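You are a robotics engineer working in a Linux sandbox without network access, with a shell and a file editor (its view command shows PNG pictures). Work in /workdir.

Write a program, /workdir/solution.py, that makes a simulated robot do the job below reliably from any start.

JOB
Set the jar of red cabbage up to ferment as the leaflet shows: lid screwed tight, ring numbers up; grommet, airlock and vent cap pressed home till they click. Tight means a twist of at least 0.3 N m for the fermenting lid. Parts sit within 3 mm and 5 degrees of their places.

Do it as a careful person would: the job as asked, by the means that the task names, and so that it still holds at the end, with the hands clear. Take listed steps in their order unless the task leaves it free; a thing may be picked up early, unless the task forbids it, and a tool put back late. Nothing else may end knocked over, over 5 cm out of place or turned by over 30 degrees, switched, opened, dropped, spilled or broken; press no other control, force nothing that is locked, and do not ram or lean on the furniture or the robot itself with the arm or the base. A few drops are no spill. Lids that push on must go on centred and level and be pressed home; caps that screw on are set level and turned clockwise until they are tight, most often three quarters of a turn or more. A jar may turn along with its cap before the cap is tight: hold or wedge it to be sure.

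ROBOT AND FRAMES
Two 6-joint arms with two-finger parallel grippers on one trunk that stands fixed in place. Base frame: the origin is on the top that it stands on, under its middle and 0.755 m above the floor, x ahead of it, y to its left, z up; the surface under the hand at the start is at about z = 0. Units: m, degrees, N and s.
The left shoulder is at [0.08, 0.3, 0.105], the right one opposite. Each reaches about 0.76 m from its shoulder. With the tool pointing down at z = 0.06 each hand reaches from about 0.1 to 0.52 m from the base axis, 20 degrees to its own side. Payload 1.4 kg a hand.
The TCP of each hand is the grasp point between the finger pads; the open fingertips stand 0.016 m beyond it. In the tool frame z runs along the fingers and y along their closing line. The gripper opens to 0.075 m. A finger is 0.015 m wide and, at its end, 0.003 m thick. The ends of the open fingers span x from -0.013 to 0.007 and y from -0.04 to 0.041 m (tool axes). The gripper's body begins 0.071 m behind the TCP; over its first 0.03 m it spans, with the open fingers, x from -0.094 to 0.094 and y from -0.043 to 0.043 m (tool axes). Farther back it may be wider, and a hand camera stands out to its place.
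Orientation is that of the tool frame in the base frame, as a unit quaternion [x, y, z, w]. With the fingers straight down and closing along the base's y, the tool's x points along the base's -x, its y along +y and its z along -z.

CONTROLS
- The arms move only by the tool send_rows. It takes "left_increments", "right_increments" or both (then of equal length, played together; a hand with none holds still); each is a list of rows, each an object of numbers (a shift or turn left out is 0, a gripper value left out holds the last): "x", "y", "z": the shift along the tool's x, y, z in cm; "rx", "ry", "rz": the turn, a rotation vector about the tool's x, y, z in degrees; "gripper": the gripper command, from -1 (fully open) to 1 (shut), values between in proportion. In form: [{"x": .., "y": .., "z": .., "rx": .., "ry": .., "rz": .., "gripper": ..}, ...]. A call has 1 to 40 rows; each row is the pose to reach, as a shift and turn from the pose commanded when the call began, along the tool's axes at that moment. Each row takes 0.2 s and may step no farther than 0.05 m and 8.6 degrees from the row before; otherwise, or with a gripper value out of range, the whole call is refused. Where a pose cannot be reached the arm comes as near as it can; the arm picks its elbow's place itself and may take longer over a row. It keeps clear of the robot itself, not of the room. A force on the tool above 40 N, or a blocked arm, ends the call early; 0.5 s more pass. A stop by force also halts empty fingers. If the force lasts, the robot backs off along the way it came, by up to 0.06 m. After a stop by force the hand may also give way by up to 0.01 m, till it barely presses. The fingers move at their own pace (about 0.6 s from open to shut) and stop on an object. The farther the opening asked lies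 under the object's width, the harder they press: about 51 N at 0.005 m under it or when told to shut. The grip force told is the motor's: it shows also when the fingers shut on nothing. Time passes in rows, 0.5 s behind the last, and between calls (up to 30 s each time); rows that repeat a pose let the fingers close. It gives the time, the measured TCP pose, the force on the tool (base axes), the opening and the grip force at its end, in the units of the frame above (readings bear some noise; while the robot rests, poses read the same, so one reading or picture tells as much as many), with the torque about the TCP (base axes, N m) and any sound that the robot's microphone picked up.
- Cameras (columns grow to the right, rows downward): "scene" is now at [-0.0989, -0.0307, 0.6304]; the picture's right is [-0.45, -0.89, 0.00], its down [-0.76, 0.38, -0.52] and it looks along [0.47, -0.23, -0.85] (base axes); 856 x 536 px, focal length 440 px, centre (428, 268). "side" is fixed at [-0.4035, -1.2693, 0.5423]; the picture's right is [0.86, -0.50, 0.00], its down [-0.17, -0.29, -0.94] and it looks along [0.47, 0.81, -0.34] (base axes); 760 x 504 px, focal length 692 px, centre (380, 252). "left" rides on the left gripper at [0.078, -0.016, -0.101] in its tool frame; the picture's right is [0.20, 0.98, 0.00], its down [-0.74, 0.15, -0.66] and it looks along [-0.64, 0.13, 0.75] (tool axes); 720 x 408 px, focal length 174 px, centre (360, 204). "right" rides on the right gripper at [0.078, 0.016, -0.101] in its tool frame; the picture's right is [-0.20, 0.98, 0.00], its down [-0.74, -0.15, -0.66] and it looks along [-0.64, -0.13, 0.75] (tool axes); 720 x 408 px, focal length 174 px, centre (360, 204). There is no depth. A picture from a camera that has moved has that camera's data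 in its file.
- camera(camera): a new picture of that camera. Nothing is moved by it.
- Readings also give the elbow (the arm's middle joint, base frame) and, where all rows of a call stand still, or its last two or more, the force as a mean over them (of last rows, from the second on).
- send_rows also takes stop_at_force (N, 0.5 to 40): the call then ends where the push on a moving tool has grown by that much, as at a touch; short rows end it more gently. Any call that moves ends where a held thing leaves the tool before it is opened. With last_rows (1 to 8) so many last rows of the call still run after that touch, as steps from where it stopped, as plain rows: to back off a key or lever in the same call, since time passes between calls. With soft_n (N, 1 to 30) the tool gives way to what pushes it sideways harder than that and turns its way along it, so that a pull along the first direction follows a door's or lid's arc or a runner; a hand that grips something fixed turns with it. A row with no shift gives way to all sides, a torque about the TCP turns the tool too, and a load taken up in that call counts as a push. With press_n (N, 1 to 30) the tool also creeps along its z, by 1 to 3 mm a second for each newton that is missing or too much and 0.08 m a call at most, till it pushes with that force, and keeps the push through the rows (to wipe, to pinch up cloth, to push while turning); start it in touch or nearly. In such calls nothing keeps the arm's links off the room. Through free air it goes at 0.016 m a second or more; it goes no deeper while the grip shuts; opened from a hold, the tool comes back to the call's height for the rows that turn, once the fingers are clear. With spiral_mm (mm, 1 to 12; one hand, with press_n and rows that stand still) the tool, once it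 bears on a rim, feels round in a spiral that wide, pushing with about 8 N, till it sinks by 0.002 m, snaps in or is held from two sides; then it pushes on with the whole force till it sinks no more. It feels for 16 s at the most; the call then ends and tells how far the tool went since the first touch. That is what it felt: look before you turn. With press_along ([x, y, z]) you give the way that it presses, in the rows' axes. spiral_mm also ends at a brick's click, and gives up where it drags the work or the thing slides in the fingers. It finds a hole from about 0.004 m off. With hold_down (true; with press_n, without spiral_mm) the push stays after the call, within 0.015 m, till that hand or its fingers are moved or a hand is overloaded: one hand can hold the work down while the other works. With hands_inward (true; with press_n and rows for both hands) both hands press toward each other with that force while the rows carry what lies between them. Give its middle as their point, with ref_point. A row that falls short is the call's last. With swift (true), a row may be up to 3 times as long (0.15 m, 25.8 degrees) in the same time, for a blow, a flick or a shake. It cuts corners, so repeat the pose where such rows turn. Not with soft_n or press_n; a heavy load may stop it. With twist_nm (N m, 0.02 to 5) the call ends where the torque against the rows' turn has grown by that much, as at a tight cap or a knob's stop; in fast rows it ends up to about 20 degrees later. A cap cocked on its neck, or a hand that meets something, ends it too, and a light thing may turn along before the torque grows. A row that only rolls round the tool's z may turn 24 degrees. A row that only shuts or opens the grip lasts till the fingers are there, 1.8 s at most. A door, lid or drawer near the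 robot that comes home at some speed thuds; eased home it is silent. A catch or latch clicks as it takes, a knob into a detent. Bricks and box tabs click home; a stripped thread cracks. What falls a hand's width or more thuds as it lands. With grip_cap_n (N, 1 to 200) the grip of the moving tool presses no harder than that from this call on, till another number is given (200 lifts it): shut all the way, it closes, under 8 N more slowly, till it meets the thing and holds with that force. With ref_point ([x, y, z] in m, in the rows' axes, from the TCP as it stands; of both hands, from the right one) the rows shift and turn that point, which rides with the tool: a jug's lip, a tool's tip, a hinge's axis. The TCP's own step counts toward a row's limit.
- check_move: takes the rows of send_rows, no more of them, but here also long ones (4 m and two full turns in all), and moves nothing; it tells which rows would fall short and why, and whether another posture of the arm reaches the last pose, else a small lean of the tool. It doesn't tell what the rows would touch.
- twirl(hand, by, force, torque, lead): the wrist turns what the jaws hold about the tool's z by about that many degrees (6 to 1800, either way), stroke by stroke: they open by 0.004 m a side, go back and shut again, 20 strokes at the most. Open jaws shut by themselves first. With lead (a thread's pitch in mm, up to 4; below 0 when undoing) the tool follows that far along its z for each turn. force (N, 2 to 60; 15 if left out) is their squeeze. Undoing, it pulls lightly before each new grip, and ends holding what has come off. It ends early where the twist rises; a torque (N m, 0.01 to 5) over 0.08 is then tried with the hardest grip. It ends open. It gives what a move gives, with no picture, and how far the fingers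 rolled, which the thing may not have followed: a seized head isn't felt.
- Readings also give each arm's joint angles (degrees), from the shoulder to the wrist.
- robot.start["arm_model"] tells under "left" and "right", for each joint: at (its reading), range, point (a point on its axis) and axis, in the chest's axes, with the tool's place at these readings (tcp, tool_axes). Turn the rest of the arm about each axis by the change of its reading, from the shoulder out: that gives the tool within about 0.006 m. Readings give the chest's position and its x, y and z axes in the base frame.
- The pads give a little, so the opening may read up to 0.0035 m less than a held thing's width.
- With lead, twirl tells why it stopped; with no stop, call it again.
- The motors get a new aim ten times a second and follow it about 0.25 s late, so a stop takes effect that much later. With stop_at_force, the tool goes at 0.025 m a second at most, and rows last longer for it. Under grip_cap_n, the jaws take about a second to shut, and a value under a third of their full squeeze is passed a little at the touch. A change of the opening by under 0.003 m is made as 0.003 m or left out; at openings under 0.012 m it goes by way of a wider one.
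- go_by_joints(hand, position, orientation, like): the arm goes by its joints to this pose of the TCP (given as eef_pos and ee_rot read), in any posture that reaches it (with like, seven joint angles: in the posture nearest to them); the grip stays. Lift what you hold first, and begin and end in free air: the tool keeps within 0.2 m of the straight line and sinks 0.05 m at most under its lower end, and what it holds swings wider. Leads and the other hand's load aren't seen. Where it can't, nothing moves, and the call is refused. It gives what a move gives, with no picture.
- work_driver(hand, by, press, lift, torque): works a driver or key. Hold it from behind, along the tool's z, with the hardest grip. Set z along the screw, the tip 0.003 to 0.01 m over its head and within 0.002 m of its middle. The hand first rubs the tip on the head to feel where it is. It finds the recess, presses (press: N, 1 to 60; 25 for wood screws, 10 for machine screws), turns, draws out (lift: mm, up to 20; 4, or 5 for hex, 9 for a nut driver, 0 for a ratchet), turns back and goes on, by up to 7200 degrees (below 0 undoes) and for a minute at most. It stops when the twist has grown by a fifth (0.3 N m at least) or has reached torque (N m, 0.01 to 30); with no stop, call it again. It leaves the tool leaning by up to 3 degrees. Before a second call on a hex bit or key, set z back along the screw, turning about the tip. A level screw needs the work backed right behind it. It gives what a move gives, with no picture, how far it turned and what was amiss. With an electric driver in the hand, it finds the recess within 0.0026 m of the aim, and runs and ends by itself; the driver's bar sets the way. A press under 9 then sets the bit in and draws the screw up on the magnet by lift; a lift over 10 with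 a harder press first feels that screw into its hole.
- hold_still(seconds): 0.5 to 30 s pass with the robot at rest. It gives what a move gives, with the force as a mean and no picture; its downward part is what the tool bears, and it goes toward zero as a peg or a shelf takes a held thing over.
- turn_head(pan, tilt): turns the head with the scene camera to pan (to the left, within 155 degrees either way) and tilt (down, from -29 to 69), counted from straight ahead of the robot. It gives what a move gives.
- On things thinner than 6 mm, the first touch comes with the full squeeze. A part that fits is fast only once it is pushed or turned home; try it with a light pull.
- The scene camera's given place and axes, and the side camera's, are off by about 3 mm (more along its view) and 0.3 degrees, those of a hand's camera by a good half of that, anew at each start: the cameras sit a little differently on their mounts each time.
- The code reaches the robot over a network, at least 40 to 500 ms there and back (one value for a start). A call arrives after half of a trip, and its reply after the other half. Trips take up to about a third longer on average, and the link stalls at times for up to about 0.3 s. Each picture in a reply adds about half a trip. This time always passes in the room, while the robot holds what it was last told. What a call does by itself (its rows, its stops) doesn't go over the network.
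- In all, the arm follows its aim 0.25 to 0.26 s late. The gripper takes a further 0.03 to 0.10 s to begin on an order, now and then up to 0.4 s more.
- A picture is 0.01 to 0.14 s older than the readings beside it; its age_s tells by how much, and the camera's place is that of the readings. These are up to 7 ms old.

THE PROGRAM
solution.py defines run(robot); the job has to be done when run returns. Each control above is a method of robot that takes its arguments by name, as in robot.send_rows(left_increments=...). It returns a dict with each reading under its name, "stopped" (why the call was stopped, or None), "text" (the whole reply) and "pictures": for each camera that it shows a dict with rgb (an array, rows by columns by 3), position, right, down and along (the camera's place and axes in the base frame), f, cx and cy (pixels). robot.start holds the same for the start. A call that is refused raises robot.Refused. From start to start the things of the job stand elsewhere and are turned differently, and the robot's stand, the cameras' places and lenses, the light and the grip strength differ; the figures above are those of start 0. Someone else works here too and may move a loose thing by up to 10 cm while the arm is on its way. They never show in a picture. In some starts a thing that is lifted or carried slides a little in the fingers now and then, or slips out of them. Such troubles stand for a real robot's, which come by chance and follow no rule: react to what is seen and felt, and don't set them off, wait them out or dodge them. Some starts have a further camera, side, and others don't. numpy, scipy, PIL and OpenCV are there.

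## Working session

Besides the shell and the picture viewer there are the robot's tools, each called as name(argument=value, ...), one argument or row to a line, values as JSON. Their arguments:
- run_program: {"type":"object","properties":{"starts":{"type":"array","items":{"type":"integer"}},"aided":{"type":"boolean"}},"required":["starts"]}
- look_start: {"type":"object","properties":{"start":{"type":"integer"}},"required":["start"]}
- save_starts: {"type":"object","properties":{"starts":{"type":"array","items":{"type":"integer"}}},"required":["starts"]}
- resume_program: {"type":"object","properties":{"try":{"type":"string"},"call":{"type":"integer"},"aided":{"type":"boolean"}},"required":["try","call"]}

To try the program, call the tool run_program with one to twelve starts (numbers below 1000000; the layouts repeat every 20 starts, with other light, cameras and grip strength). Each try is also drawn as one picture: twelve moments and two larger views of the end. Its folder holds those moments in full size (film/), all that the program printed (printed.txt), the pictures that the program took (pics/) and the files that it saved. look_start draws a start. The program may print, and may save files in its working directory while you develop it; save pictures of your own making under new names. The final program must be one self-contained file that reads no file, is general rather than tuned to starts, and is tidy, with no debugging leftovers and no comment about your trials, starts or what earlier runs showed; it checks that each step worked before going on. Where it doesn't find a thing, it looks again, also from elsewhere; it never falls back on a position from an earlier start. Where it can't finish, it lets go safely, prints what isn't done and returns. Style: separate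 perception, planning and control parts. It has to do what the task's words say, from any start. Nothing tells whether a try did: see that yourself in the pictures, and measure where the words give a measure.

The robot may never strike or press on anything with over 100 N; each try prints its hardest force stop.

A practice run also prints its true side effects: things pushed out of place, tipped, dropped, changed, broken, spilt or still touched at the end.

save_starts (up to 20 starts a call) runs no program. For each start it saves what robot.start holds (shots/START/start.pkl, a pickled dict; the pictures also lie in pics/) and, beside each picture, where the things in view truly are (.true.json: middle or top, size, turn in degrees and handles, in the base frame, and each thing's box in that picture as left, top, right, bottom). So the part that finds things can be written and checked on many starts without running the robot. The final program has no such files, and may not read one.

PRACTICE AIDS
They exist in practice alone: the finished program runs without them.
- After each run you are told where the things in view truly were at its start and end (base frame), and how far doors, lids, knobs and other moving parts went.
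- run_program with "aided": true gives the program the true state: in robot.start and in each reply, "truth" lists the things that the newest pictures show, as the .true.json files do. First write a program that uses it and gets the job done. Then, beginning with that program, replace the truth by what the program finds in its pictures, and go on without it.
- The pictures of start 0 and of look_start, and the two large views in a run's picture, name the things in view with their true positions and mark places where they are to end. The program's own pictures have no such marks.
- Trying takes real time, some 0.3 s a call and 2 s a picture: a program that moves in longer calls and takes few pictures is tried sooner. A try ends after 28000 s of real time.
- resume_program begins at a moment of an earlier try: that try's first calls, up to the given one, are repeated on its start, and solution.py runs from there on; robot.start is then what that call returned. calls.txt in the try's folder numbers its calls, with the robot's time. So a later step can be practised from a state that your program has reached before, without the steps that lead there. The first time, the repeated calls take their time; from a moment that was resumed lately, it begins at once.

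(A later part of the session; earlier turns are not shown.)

View /workdir/v/a.png

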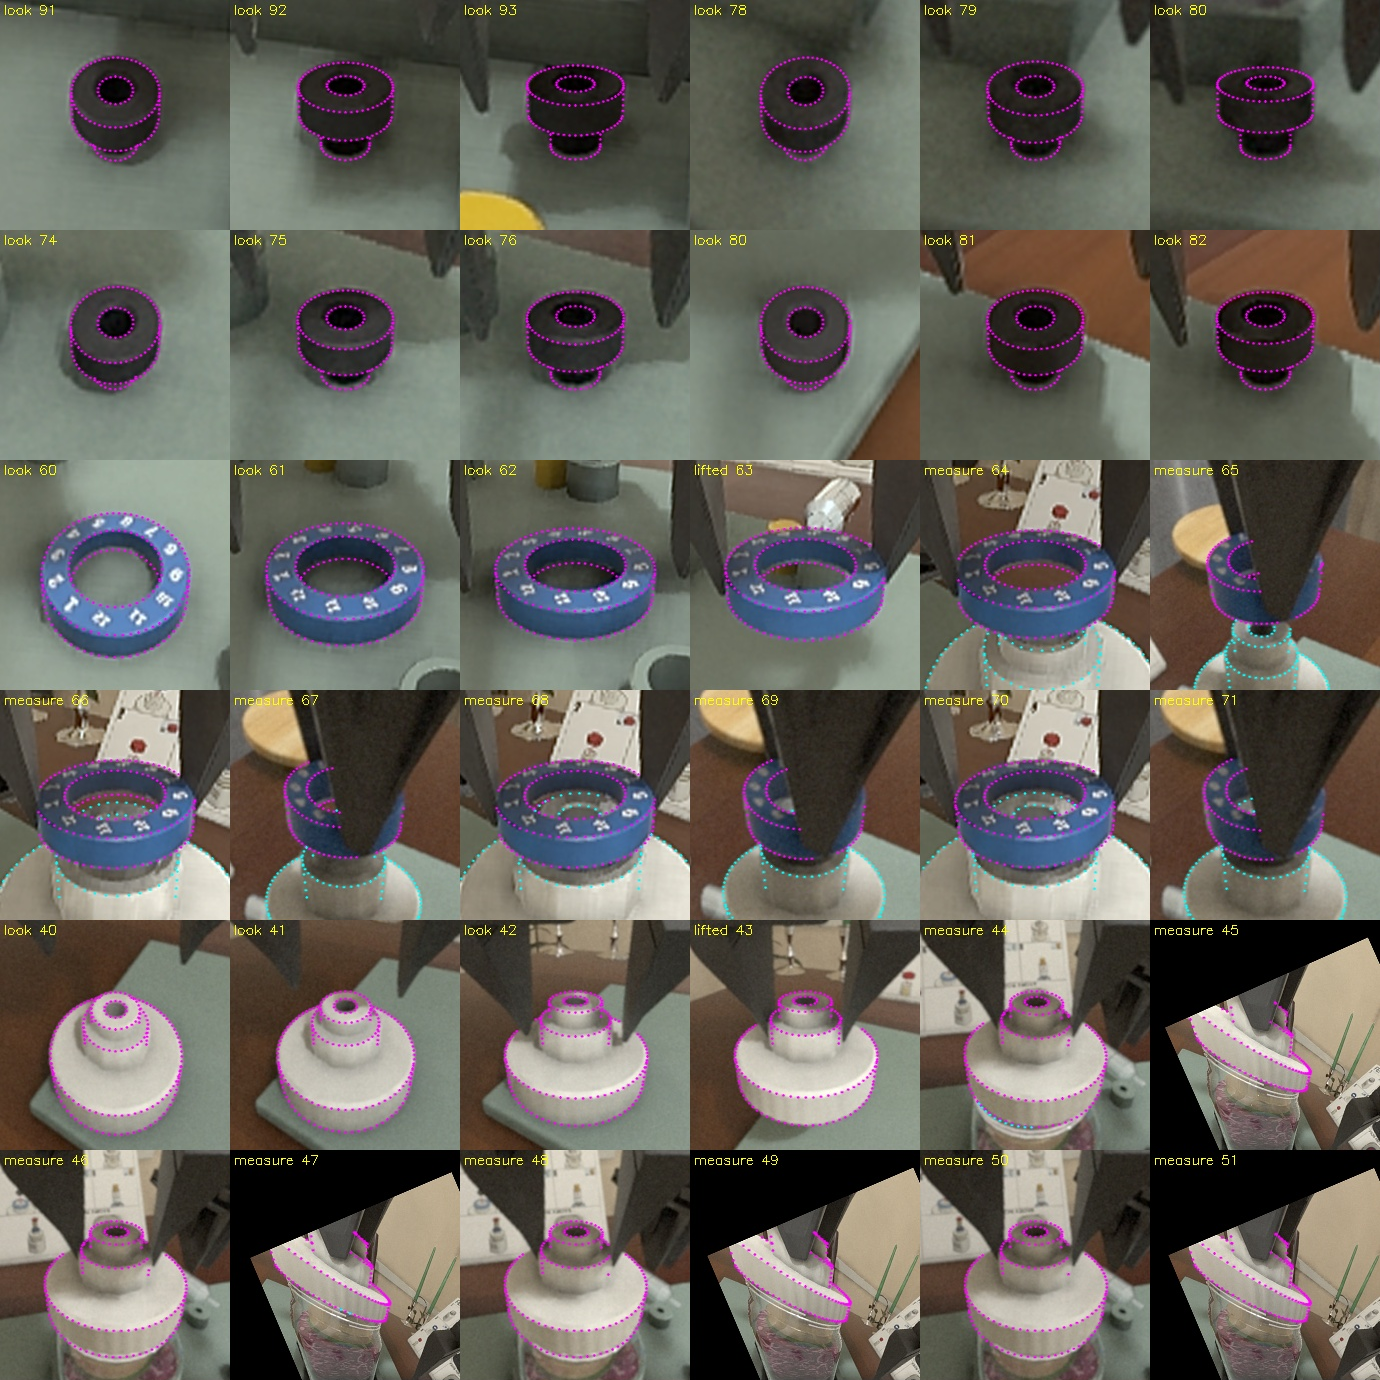

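View /workdir/v/leaf.png

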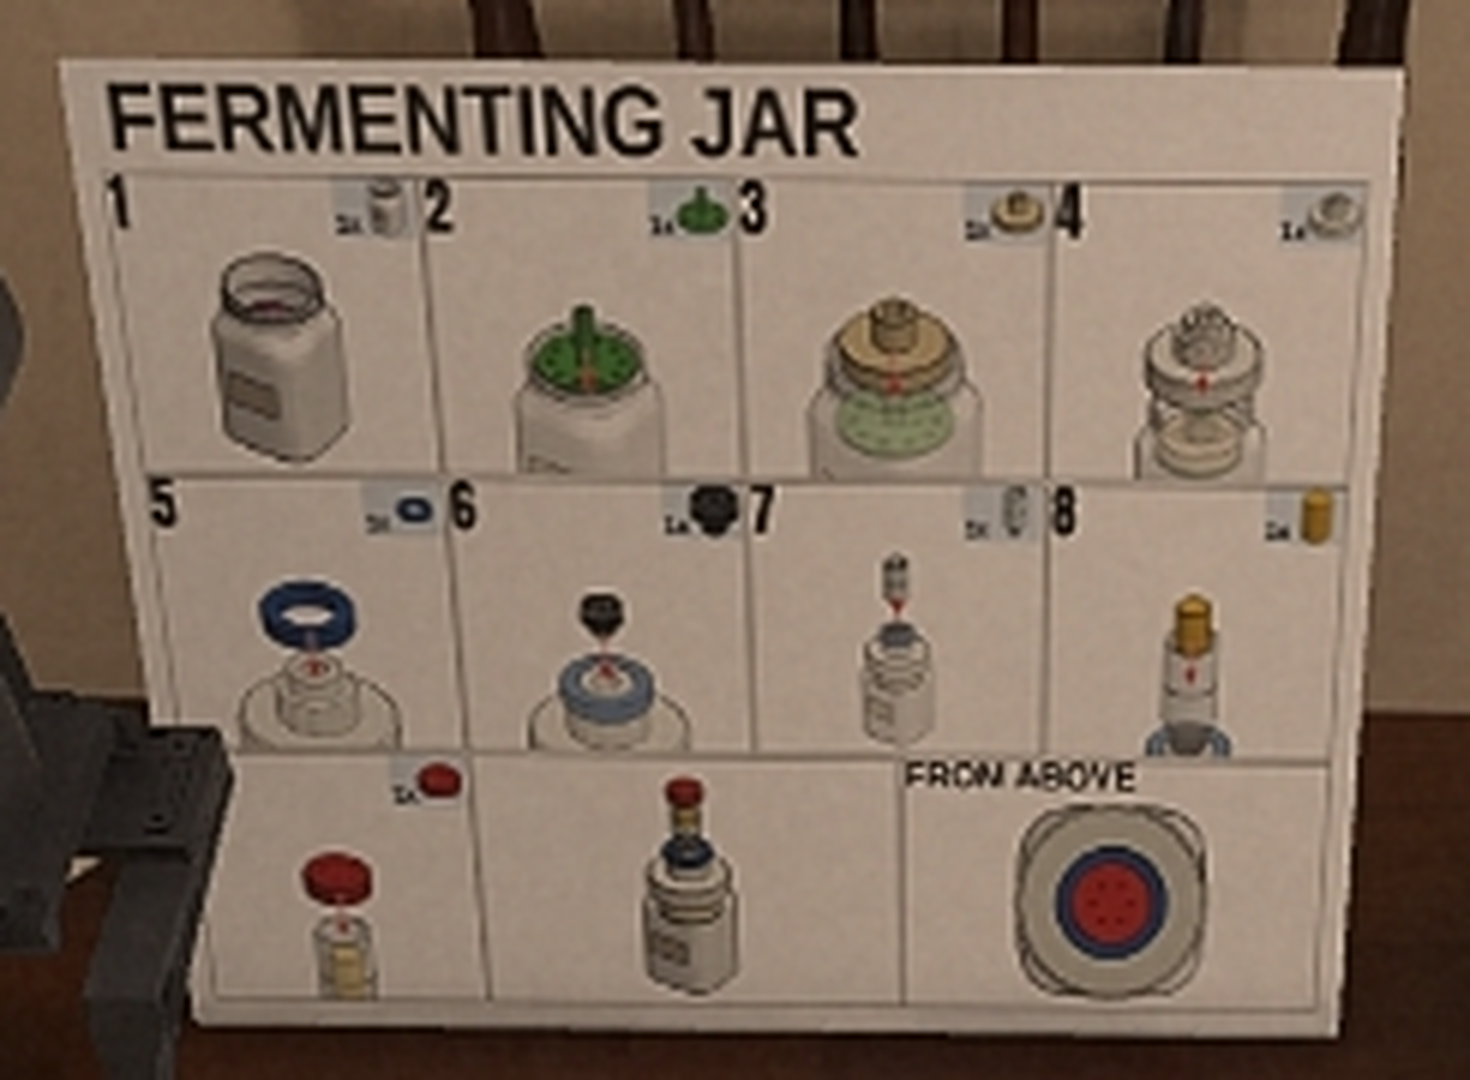

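```bash
cd /workdir && ls -la . dev src && wc -l src/*.py && cat dev/build.sh && cat dev/hooks.py && cat dev/sec.sh
```

```text
.:
total 156
drwxr-xr-x 10 agent agent   4096 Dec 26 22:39 .
drwxr-xr-x 22 root  root    4096 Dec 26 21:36 ..
drwxr-xr-x  2 agent agent   4096 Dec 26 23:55 __pycache__
drwxr-xr-x  2 agent agent   4096 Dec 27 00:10 dev
-rw-r--r--  1 agent agent    871 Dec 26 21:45 kin0.py
-rw-r--r--  1 agent agent   1748 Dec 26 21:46 kin1.py
drwxr-xr-x  2 agent agent   4096 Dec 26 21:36 pics
drwxr-xr-x 36 agent agent   4096 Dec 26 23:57 runs
drwxr-xr-x 22 agent agent   4096 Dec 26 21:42 shots
-rw-r--r--  1 agent agent 102730 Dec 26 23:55 solution.py
drwxr-xr-x  2 agent agent   4096 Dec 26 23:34 src
drwxr-xr-x  3 agent agent   4096 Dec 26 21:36 start0
drwxr-xr-x  2 agent agent   4096 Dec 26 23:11 v

dev:
total 732
drwxr-xr-x  2 agent agent   4096 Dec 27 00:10 .
drwxr-xr-x 10 agent agent   4096 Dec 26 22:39 ..
-rw-r--r--  1 agent agent   4329 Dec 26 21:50 base0.py
-rwxr-xr-x  1 agent agent    183 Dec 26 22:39 build.sh
-rw-r--r--  1 agent agent 546651 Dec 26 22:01 cal1.pkl
-rw-r--r--  1 agent agent   5670 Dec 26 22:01 cal1.py
-rw-r--r--  1 agent agent   2431 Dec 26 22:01 cal2.py
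-rw-r--r--  1 agent agent   2286 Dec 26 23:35 calcol.py
-rw-r--r--  1 agent agent   1724 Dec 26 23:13 calfin.py
-rw-r--r--  1 agent agent   3185 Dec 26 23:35 calsec.py
-rw-r--r--  1 agent agent   1142 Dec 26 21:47 e1.py
-rw-r--r--  1 agent agent   1555 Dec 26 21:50 e2.py
-rw-r--r--  1 agent agent   1335 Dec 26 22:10 e3.py
-rw-r--r--  1 agent agent    938 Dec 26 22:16 e4.py
-rw-r--r--  1 agent agent   2113 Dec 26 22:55 e5.py
-rw-r--r--  1 agent agent   1139 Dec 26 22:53 e6.py
-rw-r--r--  1 agent agent   1685 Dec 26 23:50 e7.py
-rw-r--r--  1 agent agent    539 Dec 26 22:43 e_common.py
-rw-r--r--  1 agent agent   5860 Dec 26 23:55 hooks.py
-rw-r--r--  1 agent agent   2742 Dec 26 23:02 lib.py
-rw-r--r--  1 agent agent    619 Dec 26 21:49 mont.py
-rw-r--r--  1 agent agent   9477 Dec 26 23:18 poses.pkl
-rwxr-xr-x  1 agent agent    156 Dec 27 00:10 sec.sh
-rw-r--r--  1 agent agent    616 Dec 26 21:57 t1.py
-rw-r--r--  1 agent agent   1435 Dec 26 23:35 t10.py
-rw-r--r--  1 agent agent    865 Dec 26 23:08 t11.py
-rw-r--r--  1 agent agent    417 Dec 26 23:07 t12.py
-rw-r--r--  1 agent agent   1551 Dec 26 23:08 t13.py
-rw-r--r--  1 agent agent    666 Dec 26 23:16 t14.py
-rw-r--r--  1 agent agent   1053 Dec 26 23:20 t15.py
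-rw-r--r--  1 agent agent    614 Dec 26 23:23 t16.py
-rw-r--r--  1 agent agent    575 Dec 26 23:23 t17.py
-rw-r--r--  1 agent agent   1697 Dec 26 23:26 t18.py
-rw-r--r--  1 agent agent   2429 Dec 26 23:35 t19.py
-rw-r--r--  1 agent agent    516 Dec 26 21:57 t2.py
-rw-r--r--  1 agent agent   1909 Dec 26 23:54 t20.py
-rw-r--r--  1 agent agent   1866 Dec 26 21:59 t3.py
-rw-r--r--  1 agent agent   1078 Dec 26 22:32 t4.py
-rw-r--r--  1 agent agent   1079 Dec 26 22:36 t5.py
-rw-r--r--  1 agent agent   1528 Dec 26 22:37 t6.py
-rw-r--r--  1 agent agent    896 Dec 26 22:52 t7.py
-rw-r--r--  1 agent agent   1265 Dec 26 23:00 t8.py
-rw-r--r--  1 agent agent   1804 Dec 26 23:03 t9.py
-rw-r--r--  1 agent agent   4590 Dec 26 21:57 vis0.py

src:
total 124
drwxr-xr-x  2 agent agent  4096 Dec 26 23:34 .
drwxr-xr-x 10 agent agent  4096 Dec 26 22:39 ..
-rw-r--r--  1 agent agent  4948 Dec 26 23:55 p0_geometry.py
-rw-r--r--  1 agent agent  7818 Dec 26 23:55 p1_things.py
-rw-r--r--  1 agent agent  4738 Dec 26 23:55 p1_z_parts.py
-rw-r--r--  1 agent agent 11133 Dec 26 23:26 p2_robot.py
-rw-r--r--  1 agent agent 12896 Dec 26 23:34 p3_views.py
-rw-r--r--  1 agent agent 13295 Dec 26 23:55 p4_parts.py
-rw-r--r--  1 agent agent 13552 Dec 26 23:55 p5_plan.py
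-rw-r--r--  1 agent agent  9426 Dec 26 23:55 p6_control.py
-rw-r--r--  1 agent agent 19064 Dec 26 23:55 p7_job.py
  151 src/p0_geometry.py
  145 src/p1_things.py
   84 src/p1_z_parts.py
  232 src/p2_robot.py
  266 src/p3_views.py
  259 src/p4_parts.py
  264 src/p5_plan.py
  200 src/p6_control.py
  405 src/p7_job.py
 2006 total
#!/bin/bash
# build.sh [extra files]: concatenates src + extras into solution.py
cd /workdir; cat src/p*.py "$@" > solution.py; python3 -m py_compile solution.py && wc -l solution.py


# ---- dev hooks
import pickle as _pk, time as _time
np.set_printoptions(linewidth=200,precision=2,suppress=True)
_LOG=[]; _TRUTH={}; _txt=open('log.txt','w'); _G={'calls':0,'tag':'survey','rows':[],'n':0}
def say(*a): print(*a,file=_txt,flush=True)
_call=Rig.call
def _c(self,control,**k):
    _G['calls']+=1
    r=_call(self,control,**k)
    for t in r.get('truth',[]) or []: _TRUTH[t['name']]=dict(t,at=_G['calls'])
    if r.get('stopped'): say('STOPPED',r['stopped'])
    for key in r:
        if key not in self.robot.start and key not in('pictures',) and 'mean force' not in key and 'joints allow' not in key and key!='taken': say('  key',key,r[key])
    for w in ('click','thud','crack','sound'):
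        if w in r.get('text',''): say('  SOUND',[l for l in r['text'].split('\n') if w in l]); break
    return r
Rig.call=_c
_look=Rig.look
_pf=open('log.pkl','wb')
def _l(self,camera,things=(),picture=None):
    p=picture or self.picture(camera)
    v=_look(self,camera,things,p)
    p=dict(p); p['rgb']=cv2.imencode('.png',p['rgb'],[cv2.IMWRITE_PNG_COMPRESSION,1])[1]
    v.n=len(_LOG); _LOG.append(1)
    _pk.dump(dict(tag=_G['tag'],cam=camera,pic=p,last={k:x for k,x in self.readings.items() if k not in('pictures','text','truth')},truth=dict(_TRUTH),T=v.T,cov=v.cov,fit=v.fit,base=self.sight.base,
        gain=np.median(self.sight.gains[camera],0) if self.sight.gains[camera] else 1,states={k:m.state.copy() for k,m in self.sight.models.items()},blocks=[(b.corners,b.planes) for b in v.blocks]),_pf); _pf.flush()
    if v.fit<0.6: say('  pic',v.n,camera,'fit %.2f'%v.fit)
    return v
Rig.look=_l
def begin(room):
    _G['room']=room; st=room.rig.robot.start
    _pk.dump({k:v for k,v in st.items() if k!='pictures'},open('start.pkl','wb'))
    for t in st.get('truth',[]) or []: _TRUTH[t['name']]=dict(t,at=0)
def _key(r): return '%.1f_%.4f_%.4f'%(r['clock'],r['left_eef_pos'][0],r['right_eef_pos'][0])
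def save_state():
    room=_G['room']; rig=room.rig; st=rig.robot.start
    d=dict(start={k:st[k] for k in('arm_model','chest position')},pictures={c:st['pictures'][c] for c in SIDES},base=rig.sight.base,gains=rig.sight.gains,
        models={k:{a:getattr(m,a) for a in('state','cov','seen_at') if hasattr(m,a)} for k,m in rig.sight.models.items()},
        hands={k:{a:getattr(h,a) for a in('aim','bias','way','load','lost')} for k,h in rig.hands.items()},calls=_G['calls'],truth=_TRUTH,
        loose={p.name:(s.T,s.cov) for p,s in room.loose.items()},placed={p.name:(s.T,s.cov) for p,s in room.placed.items()})
    _pk.dump(d,open('state_%s.pkl'%_key(rig.readings),'wb'))
_prepare=prepare
def prepare(robot):
    if robot.start['clock']<1: return _prepare(robot)
    import glob
    d=_pk.load(open(glob.glob('/workdir/runs/*/state_%s.pkl'%_key(robot.start))[0],'rb'))
    robot.start.update(d['start']); robot.start['pictures']=d['pictures']; rig=Rig(robot); S=rig.sight; S.base,S.gains=d['base'],d['gains']
    S.models={l.name:ArmModel(S.arms[l.name],S.base,l.told) for l in S.lenses}; S.models['scene']=HeadModel(S.base)
    for k,x in d['models'].items(): S.models[k].__dict__.update(x)
    for k,x in d['hands'].items(): rig.hands[k].__dict__.update(x)
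    room=Room(rig); P={p.name:p for p in(*PARTS,JAR)}; _G['calls']=d['calls']; _TRUTH.update(d['truth'])
    room.loose,room.placed=({P[n]:Sighting(P[n],*x) for n,x in d[k].items()} for k in('loose','placed'))
    begin(room); return room
def mark(step):
    _G['tag']=step.part.name; _G['rows']=[]; _G['n']=LEAFLET.index(step)+1; save_state()
    say('==',step.part.name,'t=%.0f'%_G['room'].rig.readings['clock'],'call',_G['calls'],'cpu %.0f'%_time.process_time())
def in_tool(tool,goal):
    d=difference(tool,goal); return np.r_[goal[:3,:3].T@d[:3]/MM,goal[:3,:3].T@d[3:]/DEG]
def tell(s):
    out='%s q%.2f (m%.2f s%.2f sh%.1f) at %s tilt %.1f'%(s.part.name.split()[-1],s.quality,s.match,s.sharp,s.shown,np.round(s.place/MM,1),angle_between(s.axis,UP)/DEG)
    t=_TRUTH.get({'jar':'jar of red cabbage'}.get(s.part.name,s.part.name)); b=_TRUTH.get('fermenting board')
    if t and b and s.part is not JAR: out+=' | true %s tilt %s%s'%(np.round((np.array(t['centre'])-np.r_[b['centre'][:2],0])/MM),t['tilt'],'' if t['at']>=_G['calls']-2 else ' (old)')
    return out
def _crop(v,ss,size=230):
    c=v.project(ss[0].place[None])[0]; r=max(ss[0].part.shape.reach*1.45,.028)*v.focal/v.depth(ss[0].place)*max(1,norm(ss[0].place-v.eye)/v.depth(ss[0].place))**.7
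    sc=size/2/r; up=unit(v.project(ss[0].place[None]+UP*1e-3)[0]-c); R=np.array([[-up[1],up[0]],[-up[0],-up[1]]])*sc
    M=np.c_[R,size/2-R@c]
    im=cv2.warpAffine((np.clip(v.image/255,0,1)**.75*255).astype(np.uint8),M,(size,size),flags=cv2.INTER_CUBIC)
    for q,col in zip(ss,((255,0,255),(0,255,255),(255,255,0))):
        P=q.part.shape.outline(q.T,v.eye)[0]; ok=v.sees(P,[o.solid for o in ss if o is not q])
        for p in v.project(P[ok])@M[:,:2].T+M[:,2]: cv2.circle(im,(int(p[0]*16),int(p[1]*16)),11,col,-1,cv2.LINE_AA,4)
    return im
_ff=open('fits.pkl','wb')
def note(label,ss,expected=None):
    vs={}
    for s in ss:
        for e in getattr(s,'edges',[]): vs.setdefault(e.view.n,e.view)
    say(' ',label,'c%d'%_G['calls'],'pics',list(vs),tell(ss[0]),*(['moved',in_tool(ss[0].seen@turn(Z,0),expected)[:5]] if expected is not None else []))
    for s in ss[1:]: say('      ',tell(s))
    _pk.dump(dict(label=label,tag=_G['tag'],parts=[(s.part.name,s.T,s.quality) for s in ss],views={n:v.T for n,v in vs.items()}),_ff); _ff.flush()
    for n,v in list(vs.items())[:1 if label=='look' else 2]:
        im=_crop(v,ss); cv2.putText(im,'%s %d'%(label,n),(3,14),0,.45,(255,255,0),1); _G['rows'].append(im)
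    ims=_G['rows'][-30:]; ims=ims+[np.zeros_like(ims[0])]*(-len(ims)%6) if ims else []
    if ims: cv2.imwrite('ov%d.jpg'%_G['n'],np.vstack([np.hstack(ims[i:i+6]) for i in range(0,len(ims),6)])[...,::-1])
#!/bin/bash
# sec.sh run pattern : prints one step's section of the log
awk -v p="$2" '/^== /{on=($0 ~ p)} on' /workdir/runs/$1/log.txt | cut -c1-${3:-170}
```

```bash
cd /workdir && cat src/p0_geometry.py src/p1_things.py src/p1_z_parts.py
```

```text
"""Sets a jar of red cabbage up to ferment, in the order of its leaflet.

The file has five parts: geometry, models (of the things and the robot), perception, planning
and control. The job itself is put together from them at the end.

Lengths are in metres and angles in radians, except in tables marked mm. The world frame has its
origin on the table under the middle of the board, x across the board and z up.
"""
import copy

import cv2
import numpy as np
from scipy.linalg import block_diag
from scipy.sparse.csgraph import dijkstra
from scipy.spatial import ConvexHull
from scipy.spatial.transform import Rotation

# ======================================================================================
# Geometry
# ======================================================================================

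MM = 1e-3
DEG = np.pi / 180
UP = np.array([0.0, 0.0, 1.0])
X, Y, Z = 0, 1, 2


def norm(v):
    return np.linalg.norm(v, axis=-1)


def unit(v):
    return v / (norm(v)[..., None] + 1e-12)


def dot(a, b):
    return (a * b).sum(-1)


def angle_between(a, b):
    return np.arccos(np.clip(dot(unit(a), unit(b)), -1, 1))


def pose(place=(0, 0, 0), axes=np.eye(3)):
    """4 x 4 pose(s) from a place and a rotation matrix."""
    place, axes = np.asarray(place, float), np.asarray(axes, float)
    out = np.zeros(np.broadcast_shapes(place.shape[:-1], axes.shape[:-2]) + (4, 4))
    out[..., :3, :3], out[..., :3, 3], out[..., 3, 3] = axes, place, 1
    return out


def turn(axis, angle):
    """Pose(s) of a turn about the X, Y or Z axis."""
    i, j = (axis + 1) % 3, (axis + 2) % 3
    out = np.zeros(np.shape(angle) + (4, 4))
    out[..., axis, axis] = out[..., 3, 3] = 1
    out[..., i, i] = out[..., j, j] = np.cos(angle)
    out[..., j, i] = np.sin(angle)
    out[..., i, j] = -out[..., j, i]
    return out


def inverse(T):
    axes = np.swapaxes(T[..., :3, :3], -1, -2)
    return pose(-(axes @ T[..., :3, 3:])[..., 0], axes)


def apply(T, points):
    """Points (n x 3) carried by one pose or by each of many."""
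    return np.asarray(points, float) @ np.swapaxes(T[..., :3, :3], -1, -2) + T[..., None, :3, 3]


def spin(vector):
    """Rotation matrix of a rotation vector."""
    return cv2.Rodrigues(np.asarray(vector, float))[0]


def spin_vector(axes):
    return Rotation.from_matrix(axes).as_rotvec()


def nudged(T, step):
    """A pose shifted by step[:3] and turned about its own origin by step[3:], in world axes."""
    return pose(T[:3, 3] + step[:3], spin(step[3:]) @ T[:3, :3])


def difference(A, B):
    """The step that nudges pose B to pose A."""
    return np.r_[A[:3, 3] - B[:3, 3], spin_vector(A[:3, :3] @ B[:3, :3].T)]


def along_axis(place, axis):
    """A pose whose z is the given axis and whose y is level."""
    axis = unit(np.asarray(axis, float))
    side = np.cross(UP, axis)
    side = unit(side) if norm(side) > 1e-6 else np.array([0.0, 1.0, 0.0])
    return pose(place, np.c_[np.cross(side, axis), side, axis])


def grid(*values):
    """Every combination of the values, as one flat array for each."""
    return [a.ravel() for a in np.meshgrid(*values, indexing="ij")]


def spread_of(place, tilt):
    """The covariance of a pose from the spread of its place and of its tilt."""
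    return np.diag(np.r_[np.broadcast_to(place, 3), np.broadcast_to(tilt, 3)] ** 2)


def robust_weight(residual, scale):
    return 1 / (1 + (residual / scale) ** 2) ** 2


class Block:
    """A convex body, kept as its corners and the planes that bound it."""

    def __init__(self, corners, planes=None):
        self.corners = np.asarray(corners, float)
        if planes is None:
            planes = np.unique(np.round(ConvexHull(self.corners).equations, 6), axis=0)
        self.planes = planes

    @classmethod
    def box(cls, xs, ys, zs):
        """From its spans in mm."""
        return cls(np.transpose(grid(xs, ys, zs)) * MM)

    @classmethod
    def drum(cls, x, y, radius, zs):
        """An upright cylinder, in mm."""
        around, z = grid(np.arange(10) * np.pi / 5, zs)
        return cls(np.c_[x + radius * np.cos(around), y + radius * np.sin(around), z] * MM)

    def moved(self, T):
        return Block(apply(T, self.corners), self.planes @ inverse(T))

    def grown(self, margin):
        return Block(self.corners, self.planes - (0, 0, 0, margin))

    def distance(self, points):
        """How far points lie outside; near the corners it errs on the short side."""
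        return (points @ self.planes[:, :3].T + self.planes[:, 3]).max(-1)

    def hides(self, eye, points):
        """Which points lie behind the body as seen from the eye."""
        height = self.planes[:, :3] @ eye + self.planes[:, 3]
        rate = (points - eye) @ self.planes[:, :3].T
        crossing = -height / np.where(np.abs(rate) < 1e-12, 1e-12, rate)
        enter = np.where(rate < 0, crossing, 0).max(-1)
        leave = np.where(rate < 0, 1, crossing).min(-1)
        return enter < leave


# ======================================================================================
# Models: the board and what is fixed to it
# ======================================================================================

BOARD_HALF = np.array([120, 310]) * MM
BOARD_TOP = 12 * MM
BOARD_COLOUR = np.array([110.0, 122.0, 106.0])
JAR_RIM = 136 * MM
WORK_AREA = np.array([290, 620]) * MM
LEAFLET_FACE = np.array([(266.8, -140, 3.3), (266.8, 280.4, 3.3), (418.1, 280.4, 265.6), (418.1, -140, 265.6)]) * MM

BOARD = Block.box((-120, 120), (-310, 310), (-10, 12))
HOLDER = Block.box((-56, 56), (-56, 56), (0, 38))
CABBAGE = Block.box((-44, 44), (-44, 44), (12, 86))
GLASS = Block.drum(0, 0, 50, (80, 138))
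SOCKETS = [Block.drum(50, -120, 17, (0, 32)), Block.drum(-69, -201, 15, (0, 20))]
BACKDROP = [Block.box((258, 700), (-900, 900), (0, 130)), Block.box((300, 700), (-900, 900), (0, 450))]
HEAD_POST = Block.drum(-20, 0, 70, (0, 700))


def board_edges(eye):
    """Lines (from, to, side on which it is darker) that can be seen from the eye whatever the
    stage of the job: the outlines of board, holder and leaflet."""
    lines = []
    for k, sign in zip(*grid((X, Y), (-1, 1))):
        out, run = np.eye(3)[k] * sign, np.eye(3)[1 - k]
        if eye @ out > BOARD_HALF[k]:
            middle, dark = out * (BOARD_HALF[k] - 0.4 * MM) + 11.2 * MM * UP, out - UP
        else:
            middle = out * (BOARD_HALF[k] - 2.4 * MM) + 10 * MM * UP
            dark = unit(np.cross(eye - middle, run))
            dark *= np.sign(dark @ out)
            middle += 2 * MM * dark
        lines.append((middle - run * BOARD_HALF[1 - k], middle + run * BOARD_HALF[1 - k], dark))
        if eye @ out > 70 * MM:
            middle = (55.6 * out + 36.6 * UP) * MM
            lines.append((middle - run * 52 * MM, middle + run * 52 * MM, out - UP))
    for a, b in zip(LEAFLET_FACE, np.roll(LEAFLET_FACE, -1, 0)):
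        lines.append((a, b, unit(a + b - 2 * LEAFLET_FACE.mean(0))))
    return lines


# ======================================================================================
# Models: the parts
# ======================================================================================

class Shape:
    """A solid of revolution, given by its section (radius, height in mm; anticlockwise).
    Its frame lies on its axis at half its height, with z toward the end that is to be on top."""

    def __init__(self, section):
        section = np.array(section, float) * MM
        self.radius, self.height = section.max(0)
        self.section = section - (0, self.height / 2)
        self.reach = norm(self.section).max()
        self.normals = unit(np.roll(self.section, -1, 0) - self.section)[:, ::-1] * (1, -1)
        self.cell = 0.25 * MM
        self.filled = np.zeros((int(self.radius / self.cell) + 3, int(self.height / self.cell) + 5), np.uint8)
        cv2.fillPoly(self.filled, [np.round(section[:, ::-1] / self.cell + (2, 0)).astype(np.int32)], 1)
        self.outlines = {}
        around, k = grid(np.arange(12) * np.pi / 6, np.flatnonzero(section[:, 0] > 0))
        self.corners = self.revolve(self.section[k], around)

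    @staticmethod
    def revolve(in_section, around):
        radius, height = np.moveaxis(np.asarray(in_section), -1, 0)
        return np.stack(np.broadcast_arrays(radius * np.cos(around), radius * np.sin(around), height), -1)

    def contains(self, points):
        i = np.minimum(norm(points[..., :2]) / self.cell + 0.5, self.filled.shape[0] - 1).astype(int)
        j = np.clip((points[..., 2] + self.height / 2) / self.cell + 2.5, 0, self.filled.shape[1] - 1).astype(int)
        return self.filled[i, j] > 0

    def distance(self, points):
        """How far points (in the shape's frame) lie outside the solid."""
        flat = np.stack([norm(points[..., :2]), points[..., 2]], -1)[..., None, :] - self.section
        sides = np.roll(self.section, -1, 0) - self.section
        share = np.clip(dot(flat, sides) / dot(sides, sides), 0, 1)
        return norm(flat - share[..., None] * sides).min(-1) * np.where(self.contains(points), -1, 1)

    def outline(self, T, eye):
        """The edges that show from the eye when the shape has pose T: their points, runs and outward
        directions in the world, and which of them lie against the background."""
        local = apply(inverse(T), [eye])[0]
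        key = (round(np.arctan2(local[2], norm(local[:2])) / (2 * DEG)), round(np.log(norm(local)) / 0.15))
        if key not in self.outlines:
            self.outlines[key] = self.trace(self.revolve(
                np.exp(key[1] * 0.15) * np.array([np.cos(key[0] * 2 * DEG), np.sin(key[0] * 2 * DEG)]), 0))
        points, runs, outs, outer = self.outlines[key]
        T = T @ turn(Z, np.arctan2(local[1], local[0]))
        return apply(T, points), runs @ T[:3, :3].T, outs @ T[:3, :3].T, outer

    def trace(self, eye):
        """Rims and flanks as seen from an eye in the shape's x-z plane."""
        spacing = np.clip(self.reach / 11, 1.2 * MM, 3.5 * MM)
        found = []
        for i, (corner, normal) in enumerate(zip(self.section, self.normals)):
            before, after = self.normals[i - 1], self.section[(i + 1) % len(self.section)]
            if corner[0] > 0 and before[0] * normal[1] - before[1] * normal[0] > 0:
                around = np.linspace(0, 2 * np.pi, max(14, int(2 * np.pi * corner[0] / spacing)), endpoint=False)
                points = self.revolve(corner, around)
                faces = sum(dot(self.revolve(n, around), eye - points) > 0 for n in (before, normal))
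                sharp = (faces == 1) | ((faces == 2) & (before @ normal < 0.5))
                found.append([a[sharp] for a in (points, self.revolve((1, 0), around + np.pi / 2),
                                                 self.revolve(unit(before + normal), around), faces == 1)])
            grazing = (normal @ corner - normal[1] * eye[2]) / (normal[0] * eye[0] + 1e-12)
            if normal[0] > 0.05 and abs(grazing) < 1:
                count = max(1, int(norm(after - corner) / spacing))
                share, around = grid((np.arange(count) + 0.5) / count, np.arccos(grazing) * np.array([-1, 1]))
                found.append([self.revolve(corner + share[:, None] * (after - corner), around),
                              self.revolve(unit(after - corner), around), self.revolve(normal, around), share > 0])
        points, runs, outs, rims = (np.concatenate(column) for column in zip(*found))
        rays = unit(eye - points)[:, None] * np.arange(0, 2 * self.reach, 0.8 * MM)[:, None]
        hidden = self.contains((points + 0.6 * MM * outs)[:, None] + rays).any(1)
        outer = rims & ~self.contains((points + 1.5 * MM * outs)[:, None] - rays).any(1)
        return [a[~hidden] for a in (points, runs, outs, outer)]


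class Solid:
    """A shape at a pose; it serves wherever a Block does."""

    def __init__(self, shape, T):
        self.shape, self.T = shape, T
        self.corners = apply(T, shape.corners)

    def moved(self, T):
        return Solid(self.shape, T @ self.T)

    def distance(self, points):
        local = apply(inverse(self.T), points)
        distance = norm(local) - self.shape.reach
        near = distance < 30 * MM
        distance[near] = self.shape.distance(local[near])
        return distance

    def hides(self, eye, points):
        eye, points = apply(inverse(self.T), [eye])[0], apply(inverse(self.T), points)
        rays, reach = unit(points - eye), self.shape.reach
        near = norm(np.cross(rays, eye)) < reach
        lengths = -dot(rays[near], eye)[:, None] + np.arange(-reach, reach, 1 * MM)
        inside = self.shape.contains(eye + rays[near, None] * lengths[..., None])
        near[near] = (inside & (lengths < norm(points[near] - eye)[:, None])).any(1)
        return near


class Colour:
    """A range of colours: middle and spread of log(red/green), log(blue/green) and log(brightness),
    and how the first two drift with the third."""

    def __init__(self, middle, spread, drift):
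        self.middle = np.float32(middle)
        self.whiten = np.float32(np.array([(1, 0, 0), (0, 1, 0), (-drift[0], -drift[1], 1)]) / spread)

    @staticmethod
    def of(rgb):
        red, green, blue = np.moveaxis(np.maximum(rgb, 0) + 6, -1, 0)
        return np.log(np.stack([red / green, blue / green, (red + green + blue) / 360], -1))

    def misfit(self, colours):
        return np.square((colours - self.middle) @ self.whiten) @ np.ones(3, np.float32)


GROUNDS = (Colour((-0.09, -0.16, -0.3), (0.022, 0.03, 0.35), (-0.06, 0.11)),
           Colour((0.43, -0.35, -0.95), (0.1, 0.11, 0.4), (-0.2, 0.12)))


class Part:
    """What is known of a part beforehand; its weight is in newtons."""

    def __init__(self, name, section, colour, weight=0.1):
        self.name, self.shape, self.colour, self.weight = name, Shape(section), colour, weight


PLATE = Part("press plate", [(0, 0), (35.1, 0), (35.1, 2.6), (6.2, 2.6), (6.2, 42), (0, 42)],
             Colour((-0.41, -0.72, -0.5), (0.065, 0.11, 0.4), (0.08, 0.34)))
WEIGHT = Part("stoneware weight", [(7.1, 0), (33, 0), (33, 12.5), (12.9, 12.5), (12.9, 31), (7.1, 31)],
              Colour((0.115, -0.325, -0.15), (0.03, 0.036, 0.35), (-0.06, 0.14)), 1.1)
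LID = Part("fermenting lid", [(7.2, 16), (41.5, 16), (41.5, 0), (44.9, 0), (44.9, 19), (21.5, 19), (21.5, 37.7),
                              (15.8, 37.7), (15.8, 49), (7.2, 49)],
           Colour((0.04, -0.12, 0.05), (0.027, 0.032, 0.33), (-0.06, 0.11)), 0.35)
RING = Part("day counter ring", [(16.55, 0), (25.9, 0), (25.9, 10), (16.55, 10)],
            Colour((-0.39, 0.35, -0.6), (0.13, 0.11, 0.55), (0.21, -0.12)))
GROMMET = Part("grommet", [(4.6, 0), (6.2, 0), (6.2, 9.5), (11.6, 9.5), (11.6, 17), (4.6, 17)],
               Colour((0.05, -0.085, -1.6), (0.05, 0.055, 0.38), (-0.04, 0.04)))
AIRLOCK = Part("airlock", [(0, 0), (2.3, 0), (3.9, 2.7), (3.9, 14.8), (8.2, 14.8), (8.2, 19.4), (15, 26.2), (15, 77),
                           (14, 77), (14, 30), (0, 30)],
               Colour((-0.04, -0.05, 0.3), (0.03, 0.027, 0.24), (-0.03, 0.06)))
FLOAT = Part("airlock float", [(0, 26.5), (8.7, 26.5), (8.7, 0), (9.9, 0), (9.9, 28), (0, 28)],
             Colour((0.245, -1.25, -0.35), (0.055, 0.25, 0.45), (-0.04, 0.16)))
CAP = Part("vent cap", [(0, 8), (16.5, 8), (16.5, 0), (19.1, 0), (19.1, 11), (0, 11)],
           Colour((1.1, -0.22, -0.55), (0.17, 0.06, 0.42), (-0.11, 0.14)))
PARTS = (PLATE, WEIGHT, LID, RING, GROMMET, AIRLOCK, FLOAT, CAP)
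JAR = Part("jar", [(38.1, 0), (39.6, 0), (39.6, 2.2), (38.1, 2.2)],
           Colour((0.02, -0.09, 0.15), (0.07, 0.05, 0.3), (0, 0.05)))
JAR_WALL = Solid(Shape([(37.5, 0), (54, 0), (54, 30), (41, 38), (40, 52), (37.5, 52)]), pose((0, 0, 111 * MM)))


class Step:
    """How a part is held and where it goes. Heights are in mm: `tips` is that of the fingertips
    over the part's foot; `entry` and `seat` are those of its foot over the foot of its base, where
    the two begin to overlap and where it is home. `play` is how well it has to be centred."""

    def __init__(self, part, width, tips, leans, squeeze, base, entry, seat, play, finish):
        self.part, self.base, self.finish = part, base, finish
        self.leans, self.squeeze = np.array(leans) * DEG, squeeze
        self.width, self.tips, self.entry, self.seat, self.play = np.array([width, tips, entry, seat, play]) * MM

    def goal(self, base_pose, height):
        """The part's pose with its foot at a height over the foot of its base."""
        return base_pose @ pose((0, 0, height + (self.part.shape.height - self.base.shape.height) / 2))

    def offset(self, base_pose, part_pose):
        """Where the part's foot is, in the axes of its base and from the foot of that."""
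        foot = apply(inverse(base_pose) @ part_pose, [(0, 0, -self.part.shape.height / 2)])[0]
        return foot + (0, 0, self.base.shape.height / 2)


LEAFLET = (
    Step(PLATE, 12.4, 24, (15, 8, 22, 0, 30), 30, JAR, 2.2, -42.5, 1.0, "set"),
    Step(WEIGHT, 25.8, 16, (15, 8, 22, 0, 30), 50, PLATE, 42, 3.2, 0.5, "set"),
    Step(LID, 43, 22, (12, 18, 6, 25), 50, JAR, 2.2, -13.6, 0.6, "screw"),
    Step(RING, 51.8, 2, (18, 12, 25, 6, 32), 25, LID, 49, 37.7, 0.45, "set"),
    Step(GROMMET, 23.2, 10.5, (18, 12, 25, 6, 32), 30, LID, 49, 39.5, 0.5, "click"),
    Step(AIRLOCK, 30, 42, (), 30, GROMMET, 17, 2.2, 0.9, "click"),
    Step(FLOAT, 19.8, 14, (30, 24, 36, 18), 15, AIRLOCK, 77, 40, 1.2, "drop"),
    Step(CAP, 38.2, 2, (30, 24, 36, 18), 25, AIRLOCK, 77, 69, 0.6, "click"),
)
```

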